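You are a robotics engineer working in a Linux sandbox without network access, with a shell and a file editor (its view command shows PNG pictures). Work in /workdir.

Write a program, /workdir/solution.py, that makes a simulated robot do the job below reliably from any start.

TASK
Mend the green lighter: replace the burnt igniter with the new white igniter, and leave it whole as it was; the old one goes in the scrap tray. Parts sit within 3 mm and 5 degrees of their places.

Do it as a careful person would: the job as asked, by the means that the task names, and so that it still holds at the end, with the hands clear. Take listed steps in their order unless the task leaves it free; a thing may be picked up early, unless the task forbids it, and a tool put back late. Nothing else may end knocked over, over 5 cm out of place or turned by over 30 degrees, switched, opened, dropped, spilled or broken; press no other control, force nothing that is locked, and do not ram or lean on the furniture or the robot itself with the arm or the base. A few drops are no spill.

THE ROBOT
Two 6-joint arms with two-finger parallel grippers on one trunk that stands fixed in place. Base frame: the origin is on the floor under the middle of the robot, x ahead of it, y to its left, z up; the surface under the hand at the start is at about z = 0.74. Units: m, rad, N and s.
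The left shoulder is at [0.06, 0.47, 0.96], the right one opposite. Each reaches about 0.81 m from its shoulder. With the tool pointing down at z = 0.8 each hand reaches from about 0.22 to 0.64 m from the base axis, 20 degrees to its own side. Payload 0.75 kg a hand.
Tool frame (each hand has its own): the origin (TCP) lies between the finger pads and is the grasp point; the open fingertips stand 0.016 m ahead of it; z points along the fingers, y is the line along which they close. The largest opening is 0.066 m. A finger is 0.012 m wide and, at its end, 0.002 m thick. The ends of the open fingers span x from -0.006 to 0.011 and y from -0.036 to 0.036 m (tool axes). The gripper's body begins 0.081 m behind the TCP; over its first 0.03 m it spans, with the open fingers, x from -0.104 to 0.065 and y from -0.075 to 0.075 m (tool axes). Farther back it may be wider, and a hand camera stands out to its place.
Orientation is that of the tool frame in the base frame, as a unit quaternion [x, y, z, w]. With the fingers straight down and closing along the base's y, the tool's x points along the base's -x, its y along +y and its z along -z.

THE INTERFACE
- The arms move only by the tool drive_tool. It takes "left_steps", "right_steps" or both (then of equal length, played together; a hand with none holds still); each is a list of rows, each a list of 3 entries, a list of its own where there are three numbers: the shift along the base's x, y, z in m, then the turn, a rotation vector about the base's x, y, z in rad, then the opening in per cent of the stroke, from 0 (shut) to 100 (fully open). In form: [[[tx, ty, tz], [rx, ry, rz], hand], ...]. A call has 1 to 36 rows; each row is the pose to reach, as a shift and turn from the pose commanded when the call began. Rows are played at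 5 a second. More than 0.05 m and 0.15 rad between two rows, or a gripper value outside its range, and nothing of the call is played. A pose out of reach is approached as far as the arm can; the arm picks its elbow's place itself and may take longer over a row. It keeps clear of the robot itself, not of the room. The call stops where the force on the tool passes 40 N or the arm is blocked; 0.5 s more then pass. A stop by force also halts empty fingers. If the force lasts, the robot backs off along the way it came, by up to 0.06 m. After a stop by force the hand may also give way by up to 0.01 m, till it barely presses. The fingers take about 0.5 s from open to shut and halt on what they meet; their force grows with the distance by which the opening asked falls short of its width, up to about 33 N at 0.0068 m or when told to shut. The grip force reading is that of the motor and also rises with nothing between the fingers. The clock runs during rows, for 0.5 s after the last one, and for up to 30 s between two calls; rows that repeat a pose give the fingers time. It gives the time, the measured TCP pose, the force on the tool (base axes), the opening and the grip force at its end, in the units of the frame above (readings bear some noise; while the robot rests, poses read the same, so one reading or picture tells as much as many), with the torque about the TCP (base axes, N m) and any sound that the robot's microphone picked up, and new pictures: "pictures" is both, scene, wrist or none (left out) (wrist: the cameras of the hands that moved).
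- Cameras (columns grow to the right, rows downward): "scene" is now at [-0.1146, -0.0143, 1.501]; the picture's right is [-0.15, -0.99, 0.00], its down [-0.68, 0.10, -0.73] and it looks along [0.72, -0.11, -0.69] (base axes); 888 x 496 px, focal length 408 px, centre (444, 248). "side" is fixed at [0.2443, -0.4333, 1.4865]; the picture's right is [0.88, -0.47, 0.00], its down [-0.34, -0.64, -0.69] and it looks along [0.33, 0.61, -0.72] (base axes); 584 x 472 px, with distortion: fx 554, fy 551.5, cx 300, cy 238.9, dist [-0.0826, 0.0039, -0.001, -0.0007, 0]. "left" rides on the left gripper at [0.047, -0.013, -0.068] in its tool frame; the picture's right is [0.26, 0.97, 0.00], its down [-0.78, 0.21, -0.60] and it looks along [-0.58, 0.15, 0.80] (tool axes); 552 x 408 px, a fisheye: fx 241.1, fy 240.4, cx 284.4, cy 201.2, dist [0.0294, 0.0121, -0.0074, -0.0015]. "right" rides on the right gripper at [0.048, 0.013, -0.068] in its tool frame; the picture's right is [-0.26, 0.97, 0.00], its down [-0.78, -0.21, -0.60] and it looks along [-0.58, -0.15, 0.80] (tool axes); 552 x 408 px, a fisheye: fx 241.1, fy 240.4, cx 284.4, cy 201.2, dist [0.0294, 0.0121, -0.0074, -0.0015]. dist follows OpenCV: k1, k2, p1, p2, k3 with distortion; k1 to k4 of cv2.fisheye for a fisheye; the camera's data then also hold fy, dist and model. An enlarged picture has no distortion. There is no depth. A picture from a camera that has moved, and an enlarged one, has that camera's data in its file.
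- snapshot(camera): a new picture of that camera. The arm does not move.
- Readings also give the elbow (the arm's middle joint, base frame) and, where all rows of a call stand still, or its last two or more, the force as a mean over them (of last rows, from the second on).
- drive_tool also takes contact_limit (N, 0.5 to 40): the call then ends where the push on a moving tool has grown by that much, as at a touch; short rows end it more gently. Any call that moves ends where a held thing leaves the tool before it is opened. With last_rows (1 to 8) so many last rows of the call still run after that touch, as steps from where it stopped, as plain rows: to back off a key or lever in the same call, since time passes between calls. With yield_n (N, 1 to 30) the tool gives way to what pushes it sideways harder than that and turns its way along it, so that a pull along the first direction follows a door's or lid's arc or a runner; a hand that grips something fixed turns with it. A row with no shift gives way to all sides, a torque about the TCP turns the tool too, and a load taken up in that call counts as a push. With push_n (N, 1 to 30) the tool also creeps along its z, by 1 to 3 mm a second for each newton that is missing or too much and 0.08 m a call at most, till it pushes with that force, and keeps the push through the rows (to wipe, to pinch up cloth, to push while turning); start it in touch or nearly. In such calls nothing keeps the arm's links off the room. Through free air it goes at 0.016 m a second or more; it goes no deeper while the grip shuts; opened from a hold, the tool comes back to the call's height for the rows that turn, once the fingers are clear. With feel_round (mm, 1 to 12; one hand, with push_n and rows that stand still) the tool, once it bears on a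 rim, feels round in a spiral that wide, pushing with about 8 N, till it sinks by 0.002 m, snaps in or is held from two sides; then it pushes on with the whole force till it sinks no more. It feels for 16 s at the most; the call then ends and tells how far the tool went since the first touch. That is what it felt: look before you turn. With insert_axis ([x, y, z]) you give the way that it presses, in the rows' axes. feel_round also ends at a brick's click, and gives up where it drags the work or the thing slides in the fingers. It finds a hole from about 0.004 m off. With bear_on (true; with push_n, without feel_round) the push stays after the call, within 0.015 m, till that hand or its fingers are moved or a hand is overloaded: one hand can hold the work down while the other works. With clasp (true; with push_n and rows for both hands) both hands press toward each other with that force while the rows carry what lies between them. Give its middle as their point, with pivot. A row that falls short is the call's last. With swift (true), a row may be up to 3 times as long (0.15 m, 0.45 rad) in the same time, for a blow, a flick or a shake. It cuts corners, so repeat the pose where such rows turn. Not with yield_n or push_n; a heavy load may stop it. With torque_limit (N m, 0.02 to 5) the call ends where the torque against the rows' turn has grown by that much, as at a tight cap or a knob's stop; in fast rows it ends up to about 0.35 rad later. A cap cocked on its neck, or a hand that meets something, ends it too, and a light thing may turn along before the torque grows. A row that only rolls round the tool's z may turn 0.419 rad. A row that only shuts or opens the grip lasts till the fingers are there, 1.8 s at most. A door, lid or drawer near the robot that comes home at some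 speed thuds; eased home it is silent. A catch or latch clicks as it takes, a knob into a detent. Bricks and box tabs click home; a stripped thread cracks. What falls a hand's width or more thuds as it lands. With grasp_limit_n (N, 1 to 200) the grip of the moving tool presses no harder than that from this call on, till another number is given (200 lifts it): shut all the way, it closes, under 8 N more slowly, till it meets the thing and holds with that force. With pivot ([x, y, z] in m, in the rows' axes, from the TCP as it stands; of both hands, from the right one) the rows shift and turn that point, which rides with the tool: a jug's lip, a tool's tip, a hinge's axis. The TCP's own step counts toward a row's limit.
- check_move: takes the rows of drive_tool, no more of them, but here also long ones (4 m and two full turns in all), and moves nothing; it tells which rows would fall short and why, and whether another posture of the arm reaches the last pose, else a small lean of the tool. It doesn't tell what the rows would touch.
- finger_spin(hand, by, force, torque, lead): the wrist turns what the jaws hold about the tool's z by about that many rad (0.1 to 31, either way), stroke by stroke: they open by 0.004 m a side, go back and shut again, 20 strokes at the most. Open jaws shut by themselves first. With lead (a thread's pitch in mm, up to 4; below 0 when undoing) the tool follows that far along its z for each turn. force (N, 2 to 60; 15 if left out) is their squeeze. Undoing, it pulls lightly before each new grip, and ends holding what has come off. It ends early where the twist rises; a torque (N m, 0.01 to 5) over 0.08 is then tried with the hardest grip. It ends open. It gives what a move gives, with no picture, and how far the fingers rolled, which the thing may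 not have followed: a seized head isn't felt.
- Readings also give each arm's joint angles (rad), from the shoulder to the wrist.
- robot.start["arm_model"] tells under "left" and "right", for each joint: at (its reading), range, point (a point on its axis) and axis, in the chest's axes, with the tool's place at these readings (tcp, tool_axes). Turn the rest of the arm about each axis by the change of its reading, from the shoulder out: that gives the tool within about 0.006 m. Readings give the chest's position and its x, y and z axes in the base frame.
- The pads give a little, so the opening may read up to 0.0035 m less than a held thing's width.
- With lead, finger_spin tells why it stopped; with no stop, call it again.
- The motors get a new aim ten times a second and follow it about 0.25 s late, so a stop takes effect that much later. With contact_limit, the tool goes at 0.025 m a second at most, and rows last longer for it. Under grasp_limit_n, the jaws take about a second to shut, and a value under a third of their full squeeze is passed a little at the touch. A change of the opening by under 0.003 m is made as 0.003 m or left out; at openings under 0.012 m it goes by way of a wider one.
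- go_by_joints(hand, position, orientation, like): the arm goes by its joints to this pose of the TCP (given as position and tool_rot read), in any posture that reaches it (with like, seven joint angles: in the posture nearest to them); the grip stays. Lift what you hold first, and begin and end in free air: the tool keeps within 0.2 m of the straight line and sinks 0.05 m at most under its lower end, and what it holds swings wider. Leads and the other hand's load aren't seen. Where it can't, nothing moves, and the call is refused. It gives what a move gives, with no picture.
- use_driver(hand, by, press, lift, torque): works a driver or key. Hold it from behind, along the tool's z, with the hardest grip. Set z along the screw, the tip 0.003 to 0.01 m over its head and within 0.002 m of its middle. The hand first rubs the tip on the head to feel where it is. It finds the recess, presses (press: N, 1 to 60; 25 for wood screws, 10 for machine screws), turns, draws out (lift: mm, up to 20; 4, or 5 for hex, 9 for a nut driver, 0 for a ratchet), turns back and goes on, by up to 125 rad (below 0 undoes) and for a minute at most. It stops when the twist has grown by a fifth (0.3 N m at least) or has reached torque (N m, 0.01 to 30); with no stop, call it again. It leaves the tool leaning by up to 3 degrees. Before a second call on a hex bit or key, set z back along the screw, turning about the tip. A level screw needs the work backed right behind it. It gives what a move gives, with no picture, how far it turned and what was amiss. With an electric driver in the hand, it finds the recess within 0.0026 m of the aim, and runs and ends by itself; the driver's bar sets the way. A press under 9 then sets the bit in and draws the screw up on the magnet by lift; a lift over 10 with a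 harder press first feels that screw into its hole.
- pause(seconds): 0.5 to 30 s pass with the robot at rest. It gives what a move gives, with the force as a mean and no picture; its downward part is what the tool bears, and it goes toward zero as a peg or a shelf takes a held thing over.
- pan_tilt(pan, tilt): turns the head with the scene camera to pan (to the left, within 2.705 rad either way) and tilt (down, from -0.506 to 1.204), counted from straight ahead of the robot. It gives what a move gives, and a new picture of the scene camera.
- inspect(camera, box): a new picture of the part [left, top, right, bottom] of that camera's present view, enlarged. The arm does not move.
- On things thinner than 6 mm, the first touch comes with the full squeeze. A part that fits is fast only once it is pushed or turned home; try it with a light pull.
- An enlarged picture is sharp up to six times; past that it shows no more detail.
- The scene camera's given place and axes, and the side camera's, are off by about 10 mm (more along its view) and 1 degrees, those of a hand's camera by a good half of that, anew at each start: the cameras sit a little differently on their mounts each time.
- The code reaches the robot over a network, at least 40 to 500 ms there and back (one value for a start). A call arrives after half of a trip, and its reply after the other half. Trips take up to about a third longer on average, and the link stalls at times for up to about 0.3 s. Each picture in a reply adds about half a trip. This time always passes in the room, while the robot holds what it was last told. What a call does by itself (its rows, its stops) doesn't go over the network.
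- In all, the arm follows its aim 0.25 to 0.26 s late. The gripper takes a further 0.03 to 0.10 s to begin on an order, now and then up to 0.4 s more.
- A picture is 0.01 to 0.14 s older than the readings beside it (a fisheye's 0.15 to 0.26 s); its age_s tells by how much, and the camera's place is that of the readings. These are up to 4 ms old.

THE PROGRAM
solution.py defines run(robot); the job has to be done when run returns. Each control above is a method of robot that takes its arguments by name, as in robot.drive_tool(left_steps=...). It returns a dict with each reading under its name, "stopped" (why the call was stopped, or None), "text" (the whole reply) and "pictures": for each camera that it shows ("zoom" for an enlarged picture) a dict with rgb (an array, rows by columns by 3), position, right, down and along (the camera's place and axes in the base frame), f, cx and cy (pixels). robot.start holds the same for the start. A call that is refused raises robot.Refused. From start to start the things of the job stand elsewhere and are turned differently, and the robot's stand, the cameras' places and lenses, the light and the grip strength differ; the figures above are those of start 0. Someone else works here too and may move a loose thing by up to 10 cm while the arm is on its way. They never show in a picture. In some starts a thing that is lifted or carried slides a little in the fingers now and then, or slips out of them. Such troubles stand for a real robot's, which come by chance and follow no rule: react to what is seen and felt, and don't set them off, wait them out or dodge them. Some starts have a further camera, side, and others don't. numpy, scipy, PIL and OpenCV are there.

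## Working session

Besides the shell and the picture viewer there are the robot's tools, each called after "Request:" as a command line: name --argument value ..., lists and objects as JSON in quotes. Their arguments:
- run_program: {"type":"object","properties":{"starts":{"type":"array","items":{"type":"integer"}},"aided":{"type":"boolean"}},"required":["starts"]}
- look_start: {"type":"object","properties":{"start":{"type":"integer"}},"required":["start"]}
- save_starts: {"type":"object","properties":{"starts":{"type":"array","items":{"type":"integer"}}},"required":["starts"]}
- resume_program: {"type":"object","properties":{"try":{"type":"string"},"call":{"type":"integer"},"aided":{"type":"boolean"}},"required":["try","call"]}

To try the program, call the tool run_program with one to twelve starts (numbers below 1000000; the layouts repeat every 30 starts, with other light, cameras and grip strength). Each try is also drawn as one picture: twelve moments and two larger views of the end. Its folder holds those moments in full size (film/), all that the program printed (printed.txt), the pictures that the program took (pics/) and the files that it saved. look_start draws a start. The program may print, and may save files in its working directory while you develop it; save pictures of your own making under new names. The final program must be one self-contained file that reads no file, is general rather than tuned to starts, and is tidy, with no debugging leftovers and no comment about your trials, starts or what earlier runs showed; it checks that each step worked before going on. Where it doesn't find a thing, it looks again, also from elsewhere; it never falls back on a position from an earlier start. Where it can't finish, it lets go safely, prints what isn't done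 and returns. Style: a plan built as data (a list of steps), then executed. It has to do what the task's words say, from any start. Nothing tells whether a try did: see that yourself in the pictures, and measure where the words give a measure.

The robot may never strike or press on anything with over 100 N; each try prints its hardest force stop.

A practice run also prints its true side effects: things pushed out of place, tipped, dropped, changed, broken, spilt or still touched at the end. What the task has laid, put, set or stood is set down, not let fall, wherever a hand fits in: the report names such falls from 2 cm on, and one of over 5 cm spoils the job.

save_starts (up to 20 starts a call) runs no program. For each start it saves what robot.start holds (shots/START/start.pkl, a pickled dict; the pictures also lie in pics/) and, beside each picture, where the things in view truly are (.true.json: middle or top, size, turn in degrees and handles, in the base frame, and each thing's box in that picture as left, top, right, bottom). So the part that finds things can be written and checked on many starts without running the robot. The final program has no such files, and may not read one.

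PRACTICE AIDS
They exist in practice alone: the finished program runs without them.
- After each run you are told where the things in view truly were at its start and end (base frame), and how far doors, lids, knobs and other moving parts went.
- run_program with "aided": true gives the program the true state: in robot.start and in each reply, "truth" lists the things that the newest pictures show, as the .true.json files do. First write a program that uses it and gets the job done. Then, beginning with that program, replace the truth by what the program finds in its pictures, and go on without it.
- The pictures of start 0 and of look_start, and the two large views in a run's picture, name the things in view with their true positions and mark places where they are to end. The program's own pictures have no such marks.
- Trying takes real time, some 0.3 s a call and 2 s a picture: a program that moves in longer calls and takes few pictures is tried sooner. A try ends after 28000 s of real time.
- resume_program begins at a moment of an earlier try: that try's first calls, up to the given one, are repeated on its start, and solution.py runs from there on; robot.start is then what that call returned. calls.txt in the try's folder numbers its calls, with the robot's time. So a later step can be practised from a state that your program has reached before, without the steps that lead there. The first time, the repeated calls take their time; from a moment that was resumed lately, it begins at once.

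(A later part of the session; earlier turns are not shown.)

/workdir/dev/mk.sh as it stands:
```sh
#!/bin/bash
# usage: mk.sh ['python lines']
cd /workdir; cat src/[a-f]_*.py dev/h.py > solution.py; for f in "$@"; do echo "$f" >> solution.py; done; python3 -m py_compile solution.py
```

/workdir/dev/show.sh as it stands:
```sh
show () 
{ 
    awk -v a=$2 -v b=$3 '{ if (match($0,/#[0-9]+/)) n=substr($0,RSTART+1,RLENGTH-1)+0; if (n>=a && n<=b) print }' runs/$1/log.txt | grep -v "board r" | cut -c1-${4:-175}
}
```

```bash
cd /workdir; . dev/show.sh; show 112_start158 268 325 200
```

```text
  #268 t329 L n2 tip[332.8 24.0 754.0] F[-2 2 7] w66.0  e[-14 15 2 37 -7 -46] miss [-0.6 -2.6 3.3 -0.3 -0.0 -0.0] touch
    fit[132] #269 L cover r4 ok 0.89 n162 chi0 d[0.1 -0.4 0.1 -0.0 0.3 0.0] tipd[0.0 0.0 -0.0] [332.1 4.0 732.3][-0.5 8.5 -6.2]
  #270 t330 L n2 tip[332.7 24.5 764.7] F[-1 0 -5] w66.0  e[-14 -34 -6 36 -4 -43] miss [-0.8 -1.8 1.0 -0.1 0.1 -0.1] 
  #271 t331 L n2 tip[332.0 26.4 753.7] F[-1 1 3] w66.0  e[-13 8 0 39 -7 -45] miss [-1.4 0.1 -1.0 0.1 0.1 -0.2] touch
  #272 t332 L n2 tip[332.3 26.4 753.0] F[-2 4 8] w66.0  e[-12 15 0 39 -14 -50] miss [-1.2 0.0 2.4 -0.0 0.3 0.0] touch
    fit[134] #273 L cover r4 ok 0.88 n161 chi5 d[-2.5 0.8 0.4 -0.0 0.4 -0.9] tipd[0.1 0.0 -0.4] [329.6 4.9 732.2][-0.5 8.9 -7.0]
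  #274 t335 L n5 tip[332.5 24.9 753.8] F[-1 1 10] w50.8  e[-12 16 -1 28 -11 -50]
    fit[136] #275 L cover(held) r4 NO 0.08 n13 chi1 d[0.0 0.0 0.0 0.0 -0.0 0.0] tipd[0.0 0.0 0.0] 
    fit[137] #275 L cover(held) r11 ok 0.83 n141 chi24 d[-2.4 -3.4 3.1 -0.6 -0.3 5.3] tipd[0.0 0.0 0.0] [327.2 1.4 735.3][-1.5 8.6 -1.8]
  #276 t336 L n2 tip[332.5 24.5 760.2] F[5 -7 -5] w50.5  e[-12 -29 -1 37 -5 -41] miss [-0.0 -0.4 2.3 -0.1 -0.1 -0.2] touch
  #277 t337 L n2 tip[332.2 26.0 766.1] F[3 -4 -6] w50.5  e[-10 -33 0 38 -9 -41] miss [-0.4 1.1 0.2 0.2 0.2 -0.2] touch
  #278 t338 L n2 tip[331.9 25.8 791.4] F[0 1 -6] w50.5  e[-5 -31 -12 36 -5 -38] miss [-0.6 0.9 0.8 0.0 0.1 -0.2] 
  #279 t340 L n5 tip[306.0 -61.4 789.3] F[-5 10 2] w50.5  e[-2 7 -11 25 -18 -26] miss [-1.9 2.8 -3.1 0.5 0.9 -0.4] 
  #280 t342 L n3 tip[306.5 -62.8 789.4] F[-2 5 3] w58.5  e[-4 4 -3 32 -19 -32]
  #281 t344 L n5 tip[306.4 -63.1 789.4] F[-2 5 2] w0.0  e[-5 4 -3 32 -18 -32]
  #282 t346 L n5 tip[306.4 -63.2 789.2] F[-1 4 2] w12.1  e[-5 3 -3 32 -17 -32]
  #283 t347 L n2 tip[307.7 -64.2 801.8] F[-1 1 -6] w12.1  e[-6 -38 -4 35 -17 -30] miss [1.3 -1.0 0.6 0.1 -0.5 -0.1] touch
  #284 t348 L n2 tip[306.7 -63.6 808.9] F[3 -7 -6] w12.1  e[-9 -38 2 34 -17 -34] miss [0.3 -0.3 -0.2 0.1 -0.1 0.2] 
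  #287 t350 L n5 tip[307.9 9.8 844.6] F[6 -10 -2] w66.0  e[-12 -36 16 44 -28 -47] miss [1.5 -3.5 4.6 -0.2 -0.5 -0.1] 
    seek cover 0.68 [262.4 -84.1 727.0][0.0 0.0 2.5]
    fit[140] #288 L cover r4 NO 0.71 n118 chi1 d[0.0 0.0 0.0 0.0 0.0 -0.0] tipd[0.0 0.0 0.0] 
    fit[141] #288 L cover r11 NO 0.70 n117 chi1 d[0.0 0.0 0.0 0.0 0.0 -0.0] tipd[0.0 0.0 0.0] 
    fit[142] #288 L cover r24 NO 0.67 n111 chi1 d[0.0 0.0 0.0 0.0 0.0 -0.0] tipd[0.0 0.0 0.0] 
    fit[143] #288 L cover r4 NO 0.71 n118 chi5 d[0.0 0.0 0.0 0.0 0.0 0.0] tipd[0.0 0.0 0.0] 
    fit[144] #288 L cover r11 NO 0.66 n109 chi3 d[0.0 0.0 0.0 0.0 0.0 0.0] tipd[0.0 0.0 0.0] 
    fit[145] #288 L cover r24 NO 0.65 n109 chi4 d[0.0 0.0 0.0 0.0 0.0 0.0] tipd[0.0 0.0 0.0] 
    fit[146] #288 L cover r4 NO 0.68 n113 chi1 d[0.0 -0.0 0.0 0.0 0.0 0.0] tipd[0.0 0.0 0.0] 
    fit[147] #288 L cover r11 NO 0.66 n110 chi1 d[0.0 -0.0 0.0 0.0 0.0 0.0] tipd[0.0 0.0 0.0] 
    fit[148] #288 L cover r24 NO 0.67 n112 chi2 d[0.0 -0.0 0.0 0.0 0.0 0.0] tipd[0.0 0.0 0.0] 
    fit[149] #288 L cover r4 ok 0.71 n118 chi1 d[1.2 -3.0 2.1 -1.3 -4.7 -0.6] tipd[0.1 0.9 -0.3] [263.6 -86.1 728.7][-1.3 -4.7 1.9]
  #289 t355 L n15 tip[333.1 337.9 906.6] F[8 -3 -2] w66.0  e[-14 -8 5 24 0 -33] miss [3.1 -2.1 6.6 -0.7 -2.4 0.2] 
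  #290 t358 R n11 tip[304.5 -77.4 832.6] F[-5 -8 1] w65.6  e[-7 26 -3 66 -23 -65] miss [-1.3 -8.8 -9.9 -2.2 0.5 0.6] 
    seek lighter 0.88 [311.0 -101.6 740.0][0.0 0.0 -3.7]
    fit[151] #291 R lighter r4 ok 0.99 n169 chi1 d[-0.1 -1.4 1.6 0.0 0.1 0.8] tipd[0.7 0.4 -1.6] [311.7 -102.7 740.0][0.0 0.0 -3.0]
  #292 t360 R n5 tip[305.0 -146.2 800.9] F[6 6 -4] w25.2  e[-19 -2 10 106 -15 -124] miss [2.4 0.1 3.8 -0.2 -0.6 -1.1] 
    fit[152] #293 R lighter r4 ok 0.99 n91 chi2 d[-0.2 -1.9 -0.8 -0.0 -0.1 -0.4] tipd[0.5 0.7 0.8] [311.8 -103.8 740.0][0.0 0.0 -3.4]
  #294 t362 R n3 tip[302.8 -150.8 771.3] F[2 1 4] w25.2  e[-21 40 1 128 3 -148] miss [0.6 -3.5 -1.7 -0.7 -0.6 -0.4] 
    fit[154] #295 R lighter r4 ok 0.98 n63 chi1 d[-0.4 0.3 -0.6 -0.0 -0.0 -0.0] tipd[0.1 0.2 0.6] [311.3 -103.4 740.0][0.0 0.0 -3.5]
  #296 t364 R n2 tip[300.7 -149.1 759.0] F[-5 -4 5] w25.2  e[-20 41 -14 136 1 -159] miss [-1.1 -2.3 -1.0 -0.3 0.2 -0.3] 
  #297 t365 R n2 tip[303.5 -148.0 751.0] F[-3 -4 5] w25.2  e[-19 42 -16 121 11 -140] miss [1.7 -1.1 -0.0 0.0 -0.6 -0.1] 
  #298 t366 R n2 tip[301.6 -147.8 745.8] F[-4 -5 4] w25.2  e[-14 40 -18 113 14 -134] miss [-0.3 -1.0 -1.3 -0.1 -0.1 -0.2] 
    fit[156] #299 R lighter r4 ok 0.98 n49 chi0 d[0.1 0.3 -0.3 -0.0 -0.0 0.3] tipd[-0.0 0.1 0.3] [311.4 -103.0 740.0][0.0 0.0 -3.2]
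  #300 t368 R n5 tip[301.8 -147.3 746.3] F[-3 -4 3] w9.7  e[-14 40 -17 113 14 -132]
  #301 t370 R n3 tip[346.0 -148.0 745.7] F[-8 -4 7] w9.7  e[-22 39 -18 96 14 -112] miss [-0.8 1.0 -0.6 0.3 -0.2 0.3] touch
  #302 t372 R n5 tip[346.2 -148.5 745.5] F[0 0 0] w24.7  e[-23 38 -17 108 14 -123]
  #303 t373 R n2 tip[347.8 -148.4 758.3] F[6 5 -7] w24.7  e[-15 0 -3 89 7 -100] miss [1.6 0.0 0.8 0.6 -0.1 0.3] touch
  #304 t375 R n3 tip[346.3 -146.3 794.3] F[-1 -2 -6] w24.7  e[-7 -2 -10 83 -4 -97] miss [0.2 2.2 1.3 0.9 0.5 0.5] 
  #305 t377 R n9 tip[332.0 -290.8 910.0] F[8 3 -2] w24.7  e[-16 9 12 36 -11 -59] miss [2.0 9.2 10.0 2.6 -1.0 1.0] 
  #306 t381 L n15 tip[258.2 19.8 823.7] F[-4 10 1] w66.0  e[-9 2 2 49 -21 -52] miss [-1.4 6.1 -16.3 2.7 0.9 0.1] 
    seek cover 0.87 [262.3 -87.4 727.0][0.0 0.0 2.5]
    fit[159] #307 L cover r4 NO 0.66 n120 chi0 d[-0.0 0.0 0.0 -0.0 -0.0 -0.0] tipd[0.0 0.0 0.0] 
    fit[160] #307 L cover r11 NO 0.66 n121 chi0 d[-0.0 0.0 0.0 -0.0 -0.0 -0.0] tipd[0.0 0.0 0.0] 
    fit[161] #307 L cover r24 NO 0.66 n121 chi0 d[-0.0 0.0 0.0 -0.0 -0.0 -0.0] tipd[0.0 0.0 0.0] 
    fit[162] #307 L cover r4 NO 0.64 n109 chi2 d[0.0 -0.0 -0.0 -0.0 0.0 -0.0] tipd[0.0 0.0 0.0] 
    fit[163] #307 L cover r11 NO 0.66 n113 chi1 d[0.0 -0.0 -0.0 -0.0 0.0 -0.0] tipd[0.0 0.0 0.0] 
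    fit[164] #307 L cover r24 NO 0.65 n112 chi1 d[0.0 -0.0 -0.0 -0.0 0.0 -0.0] tipd[0.0 0.0 0.0] 
    fit[165] #307 L cover r4 NO 0.60 n110 chi1 d[-0.0 -0.0 0.0 0.0 -0.0 -0.0] tipd[0.0 0.0 0.0] 
    fit[166] #307 L cover r11 NO 0.64 n116 chi0 d[-0.0 -0.0 0.0 0.0 -0.0 -0.0] tipd[0.0 0.0 0.0] 
    fit[167] #307 L cover r24 NO 0.61 n111 chi1 d[-0.0 -0.0 0.0 0.0 -0.0 -0.0] tipd[0.0 0.0 0.0] 
    fit[168] #307 L cover r4 NO 0.66 n120 chi0 d[-0.0 0.0 0.0 -0.0 -0.0 -0.0] tipd[0.0 0.0 0.0] 
    fit[169] #307 L cover r11 ok 0.66 n121 chi0 d[-1.2 -0.4 -0.7 0.1 1.5 -0.6] tipd[0.1 0.1 -0.0] [261.2 -87.8 726.3][0.1 1.5 1.9]
  #308 t384 L n5 tip[264.0 -64.5 794.1] F[-5 11 1] w66.0  e[-3 1 1 41 -24 -42] miss [1.2 1.3 -0.7 0.1 0.3 -0.0] 
    fit[170] #309 L cover r4 NO 0.65 n119 chi1 d[0.0 0.0 0.0 0.0 -0.0 -0.0] tipd[0.0 0.0 0.0] 
    fit[171] #309 L cover r11 ok 0.65 n120 chi1 d[1.1 -1.4 -0.1 0.5 -3.9 -0.3] tipd[-0.2 0.0 0.2] [262.2 -89.2 726.4][0.6 -2.4 1.6]
  #310 t385 L n2 tip[262.8 -66.6 771.9] F[2 -2 3] w66.0  e[-2 4 8 33 -29 -35] miss [-0.2 0.9 0.4 -0.0 0.2 -0.0] 
    fit[173] #311 L cover r4 NO 0.56 n103 chi0 d[0.0 0.0 0.0 0.0 -0.0 0.0] tipd[0.0 0.0 0.0] 
    fit[174] #311 L cover r11 NO 0.55 n102 chi0 d[0.0 0.0 0.0 0.0 -0.0 0.0] tipd[0.0 0.0 0.0] 
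    fit[175] #311 L cover r24 NO 0.55 n102 chi0 d[0.0 0.0 0.0 0.0 -0.0 0.0] tipd[0.0 0.0 0.0] 
   TRUTH white ign [485 284 757] y-90 t0 | red trigg [311 -77 753] y-93 t0 | green cas [302 -26 796] y-92 t20 | nose coll [295 -175 752] y-3 t90 | scrap tra [485 -135 762] y-90 t0 | green lig [308 -10
!!! TROUBLE the cover isn't where it should be
  #312 t387 L n5 tip[262.4 -66.1 770.7] F[1 0 3] w66.0  e[-2 3 7 33 -29 -35]
  #313 t388 L n2 tip[261.8 -66.9 783.3] F[-1 1 -6] w66.0  e[-6 -40 2 48 -26 -51] miss [-0.6 -0.7 0.6 0.2 -0.3 0.1] touch
  #314 t390 L n2 tip[262.9 -66.6 794.6] F[1 -4 -5] w66.0  e[-10 -37 3 45 -22 -42] miss [0.5 -0.5 1.6 -0.1 -0.4 -0.2] 
=== 4 put the cover aside (call 314)
  #315 t391 L n5 tip[261.6 6.6 845.5] F[4 -9 -4] w66.0  e[-12 -33 19 57 -23 -58] miss [1.8 -3.1 5.1 -0.4 -0.6 0.3] 
    seek cover 0.84 [262.6 -84.0 727.0][0.0 0.0 2.5]
    fit[177] #316 L cover r4 NO 0.76 n140 chi2 d[-0.0 0.0 0.0 -0.0 -0.0 0.0] tipd[0.0 0.0 0.0] 
    fit[178] #316 L cover r11 NO 0.73 n134 chi1 d[-0.0 0.0 0.0 -0.0 -0.0 0.0] tipd[0.0 0.0 0.0] 
    fit[179] #316 L cover r24 NO 0.74 n137 chi1 d[-0.0 0.0 0.0 -0.0 -0.0 0.0] tipd[0.0 0.0 0.0] 
    fit[180] #316 L cover r4 NO 0.72 n132 chi3 d[0.0 0.0 0.0 0.0 0.0 0.0] tipd[0.0 0.0 0.0] 
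    fit[181] #316 L cover r11 NO 0.71 n130 chi2 d[0.0 0.0 0.0 0.0 0.0 0.0] tipd[0.0 0.0 0.0] 
    fit[182] #316 L cover r24 NO 0.69 n127 chi5 d[0.0 0.0 0.0 0.0 0.0 0.0] tipd[0.0 0.0 0.0] 
    fit[183] #316 L cover r4 NO 0.68 n125 chi2 d[0.0 0.0 0.0 0.0 -0.0 -0.0] tipd[0.0 0.0 0.0] 
    fit[184] #316 L cover r11 NO 0.70 n129 chi1 d[0.0 0.0 0.0 0.0 -0.0 -0.0] tipd[0.0 0.0 0.0] 
    fit[185] #316 L cover r24 NO 0.67 n123 chi1 d[0.0 0.0 0.0 0.0 -0.0 -0.0] tipd[0.0 0.0 0.0] 
    fit[186] #316 L cover r4 ok 0.76 n140 chi2 d[2.4 -3.7 1.7 0.3 -6.7 -0.7] tipd[-0.2 1.3 0.0] [264.7 -86.2 728.6][0.2 -6.6 1.7]
  #317 t394 L n5 tip[260.0 -60.2 790.1] F[-4 9 2] w66.0  e[-6 3 -2 34 -31 -38] miss [-3.7 4.1 -7.1 0.9 0.9 -0.2] 
    fit[187] #318 L cover r4 NO 0.59 n109 chi1 d[0.0 0.0 0.0 -0.0 -0.0 0.0] tipd[0.0 0.0 0.0] 
    fit[188] #318 L cover r11 NO 0.58 n107 chi0 d[0.0 0.0 0.0 -0.0 -0.0 0.0] tipd[0.0 0.0 0.0] 
    fit[189] #318 L cover r24 NO 0.59 n108 chi0 d[0.0 0.0 0.0 -0.0 -0.0 0.0] tipd[0.0 0.0 0.0] 
   TRUTH white ign [485 284 757] y-90 t0 | red trigg [311 -77 753] y-93 t0 | green cas [302 -26 796] y-92 t20 | nose coll [295 -175 752] y-3 t90 | scrap tra [485 -135 762] y-90 t0 | green lig [308 -10
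!!! TROUBLE the cover isn't where it should be
=== 4 put the cover aside (call 318)
  #319 t396 L n5 tip[263.4 10.4 847.7] F[4 -9 -3] w66.0  e[-12 -33 18 54 -25 -57] miss [3.2 -2.5 6.0 -0.5 -0.7 0.3] 
    seek cover 0.86 [262.9 -82.6 727.0][0.0 0.0 2.5]
    fit[191] #320 L cover r4 NO 0.72 n133 chi1 d[-0.0 0.0 0.0 0.0 0.0 -0.0] tipd[0.0 0.0 0.0] 
    fit[192] #320 L cover r11 NO 0.71 n130 chi1 d[-0.0 0.0 0.0 0.0 0.0 -0.0] tipd[0.0 0.0 0.0] 
    fit[193] #320 L cover r24 NO 0.71 n131 chi1 d[-0.0 0.0 0.0 0.0 0.0 -0.0] tipd[0.0 0.0 0.0] 
    fit[194] #320 L cover r4 NO 0.68 n125 chi3 d[-0.0 -0.0 0.0 0.0 0.0 -0.0] tipd[0.0 0.0 0.0] 
    fit[195] #320 L cover r11 NO 0.67 n124 chi2 d[-0.0 -0.0 0.0 0.0 0.0 -0.0] tipd[0.0 0.0 0.0] 
    fit[196] #320 L cover r24 NO 0.66 n122 chi2 d[-0.0 -0.0 0.0 0.0 0.0 -0.0] tipd[0.0 0.0 0.0] 
    fit[197] #320 L cover r4 NO 0.68 n125 chi2 d[-0.0 0.0 0.0 0.0 0.0 -0.0] tipd[0.0 0.0 0.0] 
    fit[198] #320 L cover r11 NO 0.68 n125 chi1 d[-0.0 0.0 0.0 0.0 0.0 -0.0] tipd[0.0 0.0 0.0] 
    fit[199] #320 L cover r24 NO 0.60 n110 chi0 d[-0.0 0.0 0.0 0.0 0.0 -0.0] tipd[0.0 0.0 0.0] 
    fit[200] #320 L cover r4 ok 0.72 n133 chi1 d[0.4 -3.2 2.1 -1.7 -1.9 -0.7] tipd[0.2 1.0 -0.3] [263.5 -84.6 728.7][-1.6 -1.8 1.9]
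  #321 t399 L n5 tip[263.6 -57.8 790.5] F[-3 9 2] w66.0  e[-4 4 1 53 -36 -55] miss [-0.3 4.3 -6.1 1.0 0.3 0.0] 
    fit[201] #322 L cover r4 NO 0.57 n105 chi1 d[0.0 0.0 0.0 0.0 0.0 -0.0] tipd[0.0 0.0 0.0] 
    fit[202] #322 L cover r11 NO 0.56 n103 chi1 d[0.0 0.0 0.0 0.0 0.0 -0.0] tipd[0.0 0.0 0.0] 
    fit[203] #322 L cover r24 NO 0.57 n104 chi1 d[0.0 0.0 0.0 0.0 0.0 -0.0] tipd[0.0 0.0 0.0] 
   TRUTH white ign [485 284 757] y-90 t0 | red trigg [311 -77 753] y-93 t0 | green cas [302 -26 796] y-92 t20 | nose coll [295 -175 752] y-3 t90 | scrap tra [485 -135 762] y-90 t0 | green lig [308 -10
!!! TROUBLE the cover isn't where it should be
=== 4 put the cover aside (call 322)
  #323 t401 L n5 tip[263.0 11.8 845.4] F[4 -9 -4] w66.0  e[-10 -30 12 52 -14 -54] miss [2.3 -3.5 5.6 -1.2 -0.7 0.2] 
    seek cover 0.84 [263.5 -82.1 727.0][0.0 0.0 2.5]
    fit[205] #324 L cover r4 NO 0.72 n132 chi1 d[0.0 -0.0 -0.0 -0.0 -0.0 -0.0] tipd[0.0 0.0 0.0] 
    fit[206] #324 L cover r11 NO 0.74 n136 chi1 d[0.0 -0.0 -0.0 -0.0 -0.0 -0.0] tipd[0.0 0.0 0.0] 
    fit[207] #324 L cover r24 NO 0.71 n131 chi2 d[0.0 -0.0 -0.0 -0.0 -0.0 -0.0] tipd[0.0 0.0 0.0] 
    fit[208] #324 L cover r4 NO 0.71 n131 chi3 d[0.0 -0.0 0.0 -0.0 -0.0 -0.0] tipd[0.0 0.0 0.0] 
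    fit[209] #324 L cover r11 NO 0.72 n133 chi2 d[0.0 -0.0 0.0 -0.0 -0.0 -0.0] tipd[0.0 0.0 0.0] 
    fit[210] #324 L cover r24 NO 0.70 n128 chi7 d[0.0 -0.0 0.0 -0.0 -0.0 -0.0] tipd[0.0 0.0 0.0] 
    fit[211] #324 L cover r4 NO 0.65 n119 chi1 d[-0.0 -0.0 0.0 -0.0 0.0 -0.0] tipd[0.0 0.0 0.0] 
    fit[212] #324 L cover r11 NO 0.70 n128 chi1 d[-0.0 -0.0 0.0 -0.0 0.0 -0.0] tipd[0.0 0.0 0.0] 
    fit[213] #324 L cover r24 NO 0.67 n123 chi1 d[-0.0 -0.0 0.0 -0.0 0.0 -0.0] tipd[0.0 0.0 0.0] 
    fit[214] #324 L cover r4 ok 0.72 n132 chi1 d[-0.0 -3.8 0.0 0.9 -1.0 -0.7] tipd[0.1 1.1 -0.1] [263.5 -84.7 726.9][0.9 -0.9 1.8]
  #325 t404 L n5 tip[261.2 -59.2 791.0] F[-4 10 2] w66.0  e[-4 8 -4 40 -26 -42] miss [-3.1 3.8 -4.8 0.9 0.7 -0.3] 
```

View /workdir/runs/112_start158/film.png

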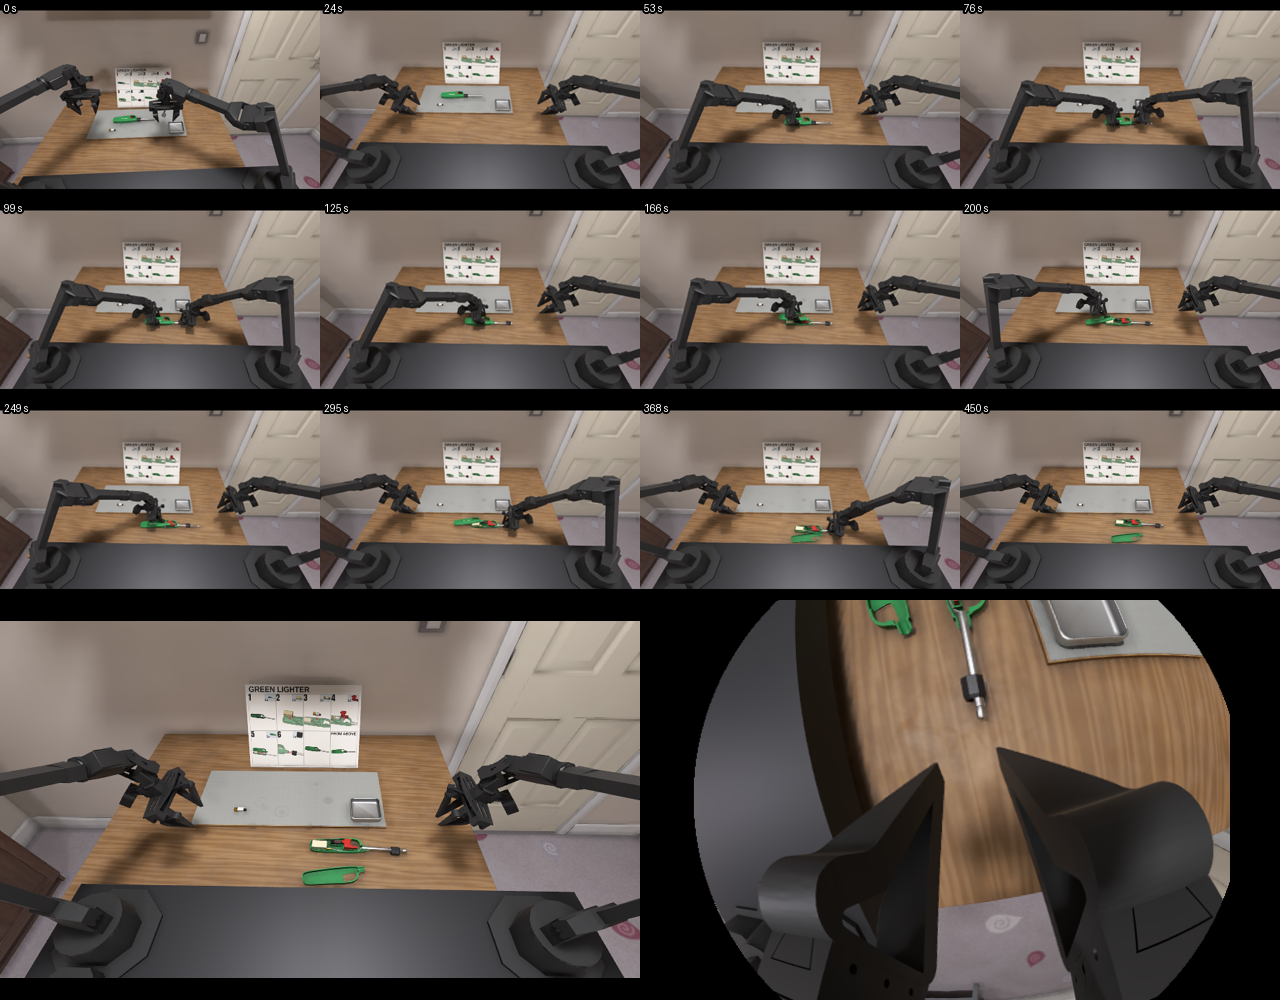

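```bash
cd /workdir; cp -r src old/src_112; bash dev/mk.sh; tail -3 solution.py
```

```text
    log('### topple',part.name); _topple(s,arm,part); s.link.call('snapshot',camera='scene'); s.snapshot(arm); truth()
    t=[v for k,v in TRUTH.items() if {'new':'white'}.get(part.name.split()[0],part.name.split()[0]) in k][0]; print('  toppled',np.round(np.array(t['centre'])*1e3).astype(int),'y%.0f t%.0f'%(t['yaw'],t['tilt']))
Job.topple=topple
```

Request:
run_program --starts '[139,159,160,161,162,163]' --aided true

```text
start 139: the program ran to its end; ended at 561 s after 478 calls; force stops 0; side effects: none; picture: runs/113_start139/film.png
truly, at the start (base frame, m): white igniter middle [0.485, 0.284, 0.757], turned -90.0 degrees; red trigger middle [0.575, 0.171, 0.764], turned -90.0 degrees; green case cover middle [0.572, 0.202, 0.771], turned -90.0 degrees; nose collar middle [0.565, 0.116, 0.764], turned 88.0 degrees; scrap tray top [0.485, -0.135, 0.755], turned -90.0 degrees; scrap tray middle [0.485, -0.135, 0.762], turned -90.0 degrees; gas lighter board middle [0.555, 0.12, 0.745], turned -90.0 degrees; green lighter middle [0.572, 0.146, 0.76], turned -90.0 degrees
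truly, at the end (base frame, m): white igniter middle [0.579, 0.209, 0.766], turned -91.0 degrees; red trigger middle [0.575, 0.171, 0.764], turned -90.0 degrees; green case cover middle [0.573, 0.201, 0.771], turned -90.0 degrees; nose collar middle [0.566, 0.115, 0.764], turned 159.0 degrees; burnt igniter middle [0.484, -0.132, 0.761], turned -90.0 degrees; scrap tray top [0.485, -0.135, 0.755], turned -90.0 degrees; scrap tray middle [0.485, -0.135, 0.762], turned -90.0 degrees; green lighter middle [0.573, 0.145, 0.76], turned -90.0 degrees; gas lighter board middle [0.555, 0.12, 0.745], turned -90.0 degrees
TROUBLE 10 call 392 the collar doesn't snap on
MENDED
0@0 1@12 2@38 f20 3@95 f6 4@130 5@142 6@170 7@200 8@235 9@277 f10 10@333 f16 f20 11@450 12@477 cpu 19

start 159: the program ran to its end; ended at 554 s after 434 calls; force stops 0; side effects: none; picture: runs/113_start159/film.png
truly, at the start (base frame, m): white igniter middle [0.485, 0.284, 0.757], turned -90.0 degrees; red trigger middle [0.575, 0.171, 0.764], turned -90.0 degrees; green case cover middle [0.572, 0.202, 0.771], turned -90.0 degrees; nose collar middle [0.565, 0.116, 0.764], turned 88.0 degrees; scrap tray top [0.485, -0.135, 0.755], turned -90.0 degrees; scrap tray middle [0.485, -0.135, 0.762], turned -90.0 degrees; gas lighter board middle [0.555, 0.12, 0.745], turned -90.0 degrees; green lighter middle [0.572, 0.146, 0.76], turned -90.0 degrees
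truly, at the end (base frame, m): white igniter middle [0.577, 0.208, 0.766], turned -90.0 degrees; red trigger middle [0.573, 0.17, 0.764], turned -90.0 degrees; green case cover middle [0.571, 0.2, 0.771], turned -90.0 degrees; nose collar middle [0.563, 0.114, 0.764], turned 158.0 degrees; burnt igniter middle [0.484, -0.132, 0.761], turned -90.0 degrees; scrap tray top [0.485, -0.135, 0.755], turned -90.0 degrees; scrap tray middle [0.485, -0.135, 0.762], turned -90.0 degrees; green lighter middle [0.57, 0.144, 0.76], turned -90.0 degrees; gas lighter board middle [0.555, 0.12, 0.745], turned -90.0 degrees
MENDED
0@0 1@12 2@42 f14 3@93 f6 4@132 5@144 6@171 7@213 8@272 9@305 f6 10@349 f14 11@406 12@433 cpu 17

start 160: the program ran to its end; ended at 466 s after 428 calls; force stops 0; side effects: none; picture: runs/113_start160/film.png
truly, at the start (base frame, m): white igniter middle [0.485, 0.284, 0.757], turned -90.0 degrees; red trigger middle [0.575, 0.171, 0.764], turned -90.0 degrees; green case cover middle [0.572, 0.202, 0.771], turned -90.0 degrees; nose collar middle [0.565, 0.116, 0.764], turned 88.0 degrees; scrap tray top [0.485, -0.135, 0.755], turned -90.0 degrees; scrap tray middle [0.485, -0.135, 0.762], turned -90.0 degrees; gas lighter board middle [0.555, 0.12, 0.745], turned -90.0 degrees; green lighter middle [0.572, 0.146, 0.76], turned -90.0 degrees
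truly, at the end (base frame, m): white igniter middle [0.58, 0.207, 0.766], turned -89.0 degrees; red trigger middle [0.576, 0.169, 0.764], turned -89.0 degrees; green case cover middle [0.574, 0.199, 0.773], turned -90.0 degrees; nose collar middle [0.566, 0.113, 0.764], turned -17.0 degrees; burnt igniter middle [0.484, -0.134, 0.761], turned -90.0 degrees; scrap tray top [0.485, -0.135, 0.755], turned -90.0 degrees; scrap tray middle [0.485, -0.135, 0.762], turned -90.0 degrees; green lighter middle [0.573, 0.143, 0.76], turned -90.0 degrees; gas lighter board middle [0.555, 0.12, 0.745], turned -90.0 degrees
MENDED
0@0 1@12 2@38 f12 3@83 f8 4@120 5@132 6@159 7@188 8@219 9@278 f22 10@343 f14 11@400 12@427 cpu 19

start 161: the program ran to its end; ended at 521 s after 417 calls; force stops 0; side effects: none; picture: runs/113_start161/film.png
truly, at the start (base frame, m): white igniter middle [0.485, 0.284, 0.757], turned -90.0 degrees; red trigger middle [0.575, 0.171, 0.764], turned -90.0 degrees; green case cover middle [0.572, 0.202, 0.771], turned -90.0 degrees; nose collar middle [0.565, 0.116, 0.764], turned 88.0 degrees; scrap tray top [0.485, -0.135, 0.755], turned -90.0 degrees; scrap tray middle [0.485, -0.135, 0.762], turned -90.0 degrees; gas lighter board middle [0.555, 0.12, 0.745], turned -90.0 degrees; green lighter middle [0.572, 0.146, 0.76], turned -90.0 degrees
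truly, at the end (base frame, m): white igniter middle [0.58, 0.209, 0.766], turned -90.0 degrees; red trigger middle [0.576, 0.171, 0.764], turned -91.0 degrees; green case cover middle [0.573, 0.201, 0.77], turned -90.0 degrees; nose collar middle [0.566, 0.115, 0.764], turned 179.0 degrees; burnt igniter middle [0.484, -0.132, 0.761], turned -89.0 degrees; scrap tray top [0.485, -0.135, 0.755], turned -90.0 degrees; scrap tray middle [0.485, -0.135, 0.762], turned -90.0 degrees; green lighter middle [0.573, 0.145, 0.76], turned -90.0 degrees; gas lighter board middle [0.555, 0.12, 0.745], turned -90.0 degrees
MENDED
0@0 1@12 2@42 f20 3@95 f8 4@132 5@144 6@175 7@204 8@235 9@274 f14 10@319 f22 11@388 12@416 cpu 18

start 162: the program ran to its end; ended at 450 s after 394 calls; force stops 0; side effects: none; picture: runs/113_start162/film.png
truly, at the start (base frame, m): white igniter middle [0.485, 0.284, 0.757], turned -90.0 degrees; red trigger middle [0.575, 0.171, 0.764], turned -90.0 degrees; green case cover middle [0.572, 0.202, 0.771], turned -90.0 degrees; nose collar middle [0.565, 0.116, 0.764], turned 88.0 degrees; scrap tray top [0.485, -0.135, 0.755], turned -90.0 degrees; scrap tray middle [0.485, -0.135, 0.762], turned -90.0 degrees; green lighter middle [0.572, 0.146, 0.76], turned -90.0 degrees; gas lighter board middle [0.555, 0.12, 0.745], turned -90.0 degrees
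truly, at the end (base frame, m): white igniter middle [0.578, 0.207, 0.766], turned -91.0 degrees; red trigger middle [0.574, 0.169, 0.764], turned -91.0 degrees; green case cover middle [0.572, 0.2, 0.771], turned -90.0 degrees; nose collar middle [0.564, 0.114, 0.764], turned 179.0 degrees; burnt igniter middle [0.484, -0.134, 0.761], turned -90.0 degrees; scrap tray top [0.485, -0.135, 0.755], turned -90.0 degrees; scrap tray middle [0.485, -0.135, 0.762], turned -90.0 degrees; green lighter middle [0.571, 0.144, 0.76], turned -91.0 degrees; gas lighter board middle [0.555, 0.12, 0.745], turned -90.0 degrees
MENDED
0@0 1@12 2@38 f16 3@87 f10 4@122 5@134 6@161 7@191 8@226 9@265 f12 10@311 f12 11@366 12@393 cpu 16

start 163: the program ran to its end; ended at 495 s after 415 calls; force stops 0; side effects: none; picture: runs/113_start163/film.png
truly, at the start (base frame, m): white igniter middle [0.485, 0.284, 0.757], turned -90.0 degrees; red trigger middle [0.575, 0.171, 0.764], turned -90.0 degrees; green case cover middle [0.572, 0.202, 0.771], turned -90.0 degrees; nose collar middle [0.565, 0.116, 0.764], turned 88.0 degrees; scrap tray top [0.485, -0.135, 0.755], turned -90.0 degrees; scrap tray middle [0.485, -0.135, 0.762], turned -90.0 degrees; gas lighter board middle [0.555, 0.12, 0.745], turned -90.0 degrees; green lighter middle [0.572, 0.146, 0.76], turned -90.0 degrees
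truly, at the end (base frame, m): white igniter middle [0.578, 0.206, 0.766], turned -90.0 degrees; red trigger middle [0.574, 0.168, 0.764], turned -89.0 degrees; green case cover middle [0.572, 0.199, 0.771], turned -90.0 degrees; nose collar middle [0.565, 0.113, 0.764], turned 179.0 degrees; burnt igniter middle [0.484, -0.132, 0.761], turned -92.0 degrees; scrap tray top [0.485, -0.135, 0.755], turned -90.0 degrees; scrap tray middle [0.485, -0.135, 0.762], turned -90.0 degrees; green lighter middle [0.572, 0.143, 0.76], turned -90.0 degrees; gas lighter board middle [0.555, 0.12, 0.745], turned -90.0 degrees
MENDED
0@0 1@12 2@38 f12 3@83 f6 4@126 5@138 6@169 7@203 8@236 9@280 f4 10@324 f16 11@387 12@414 cpu 16
```

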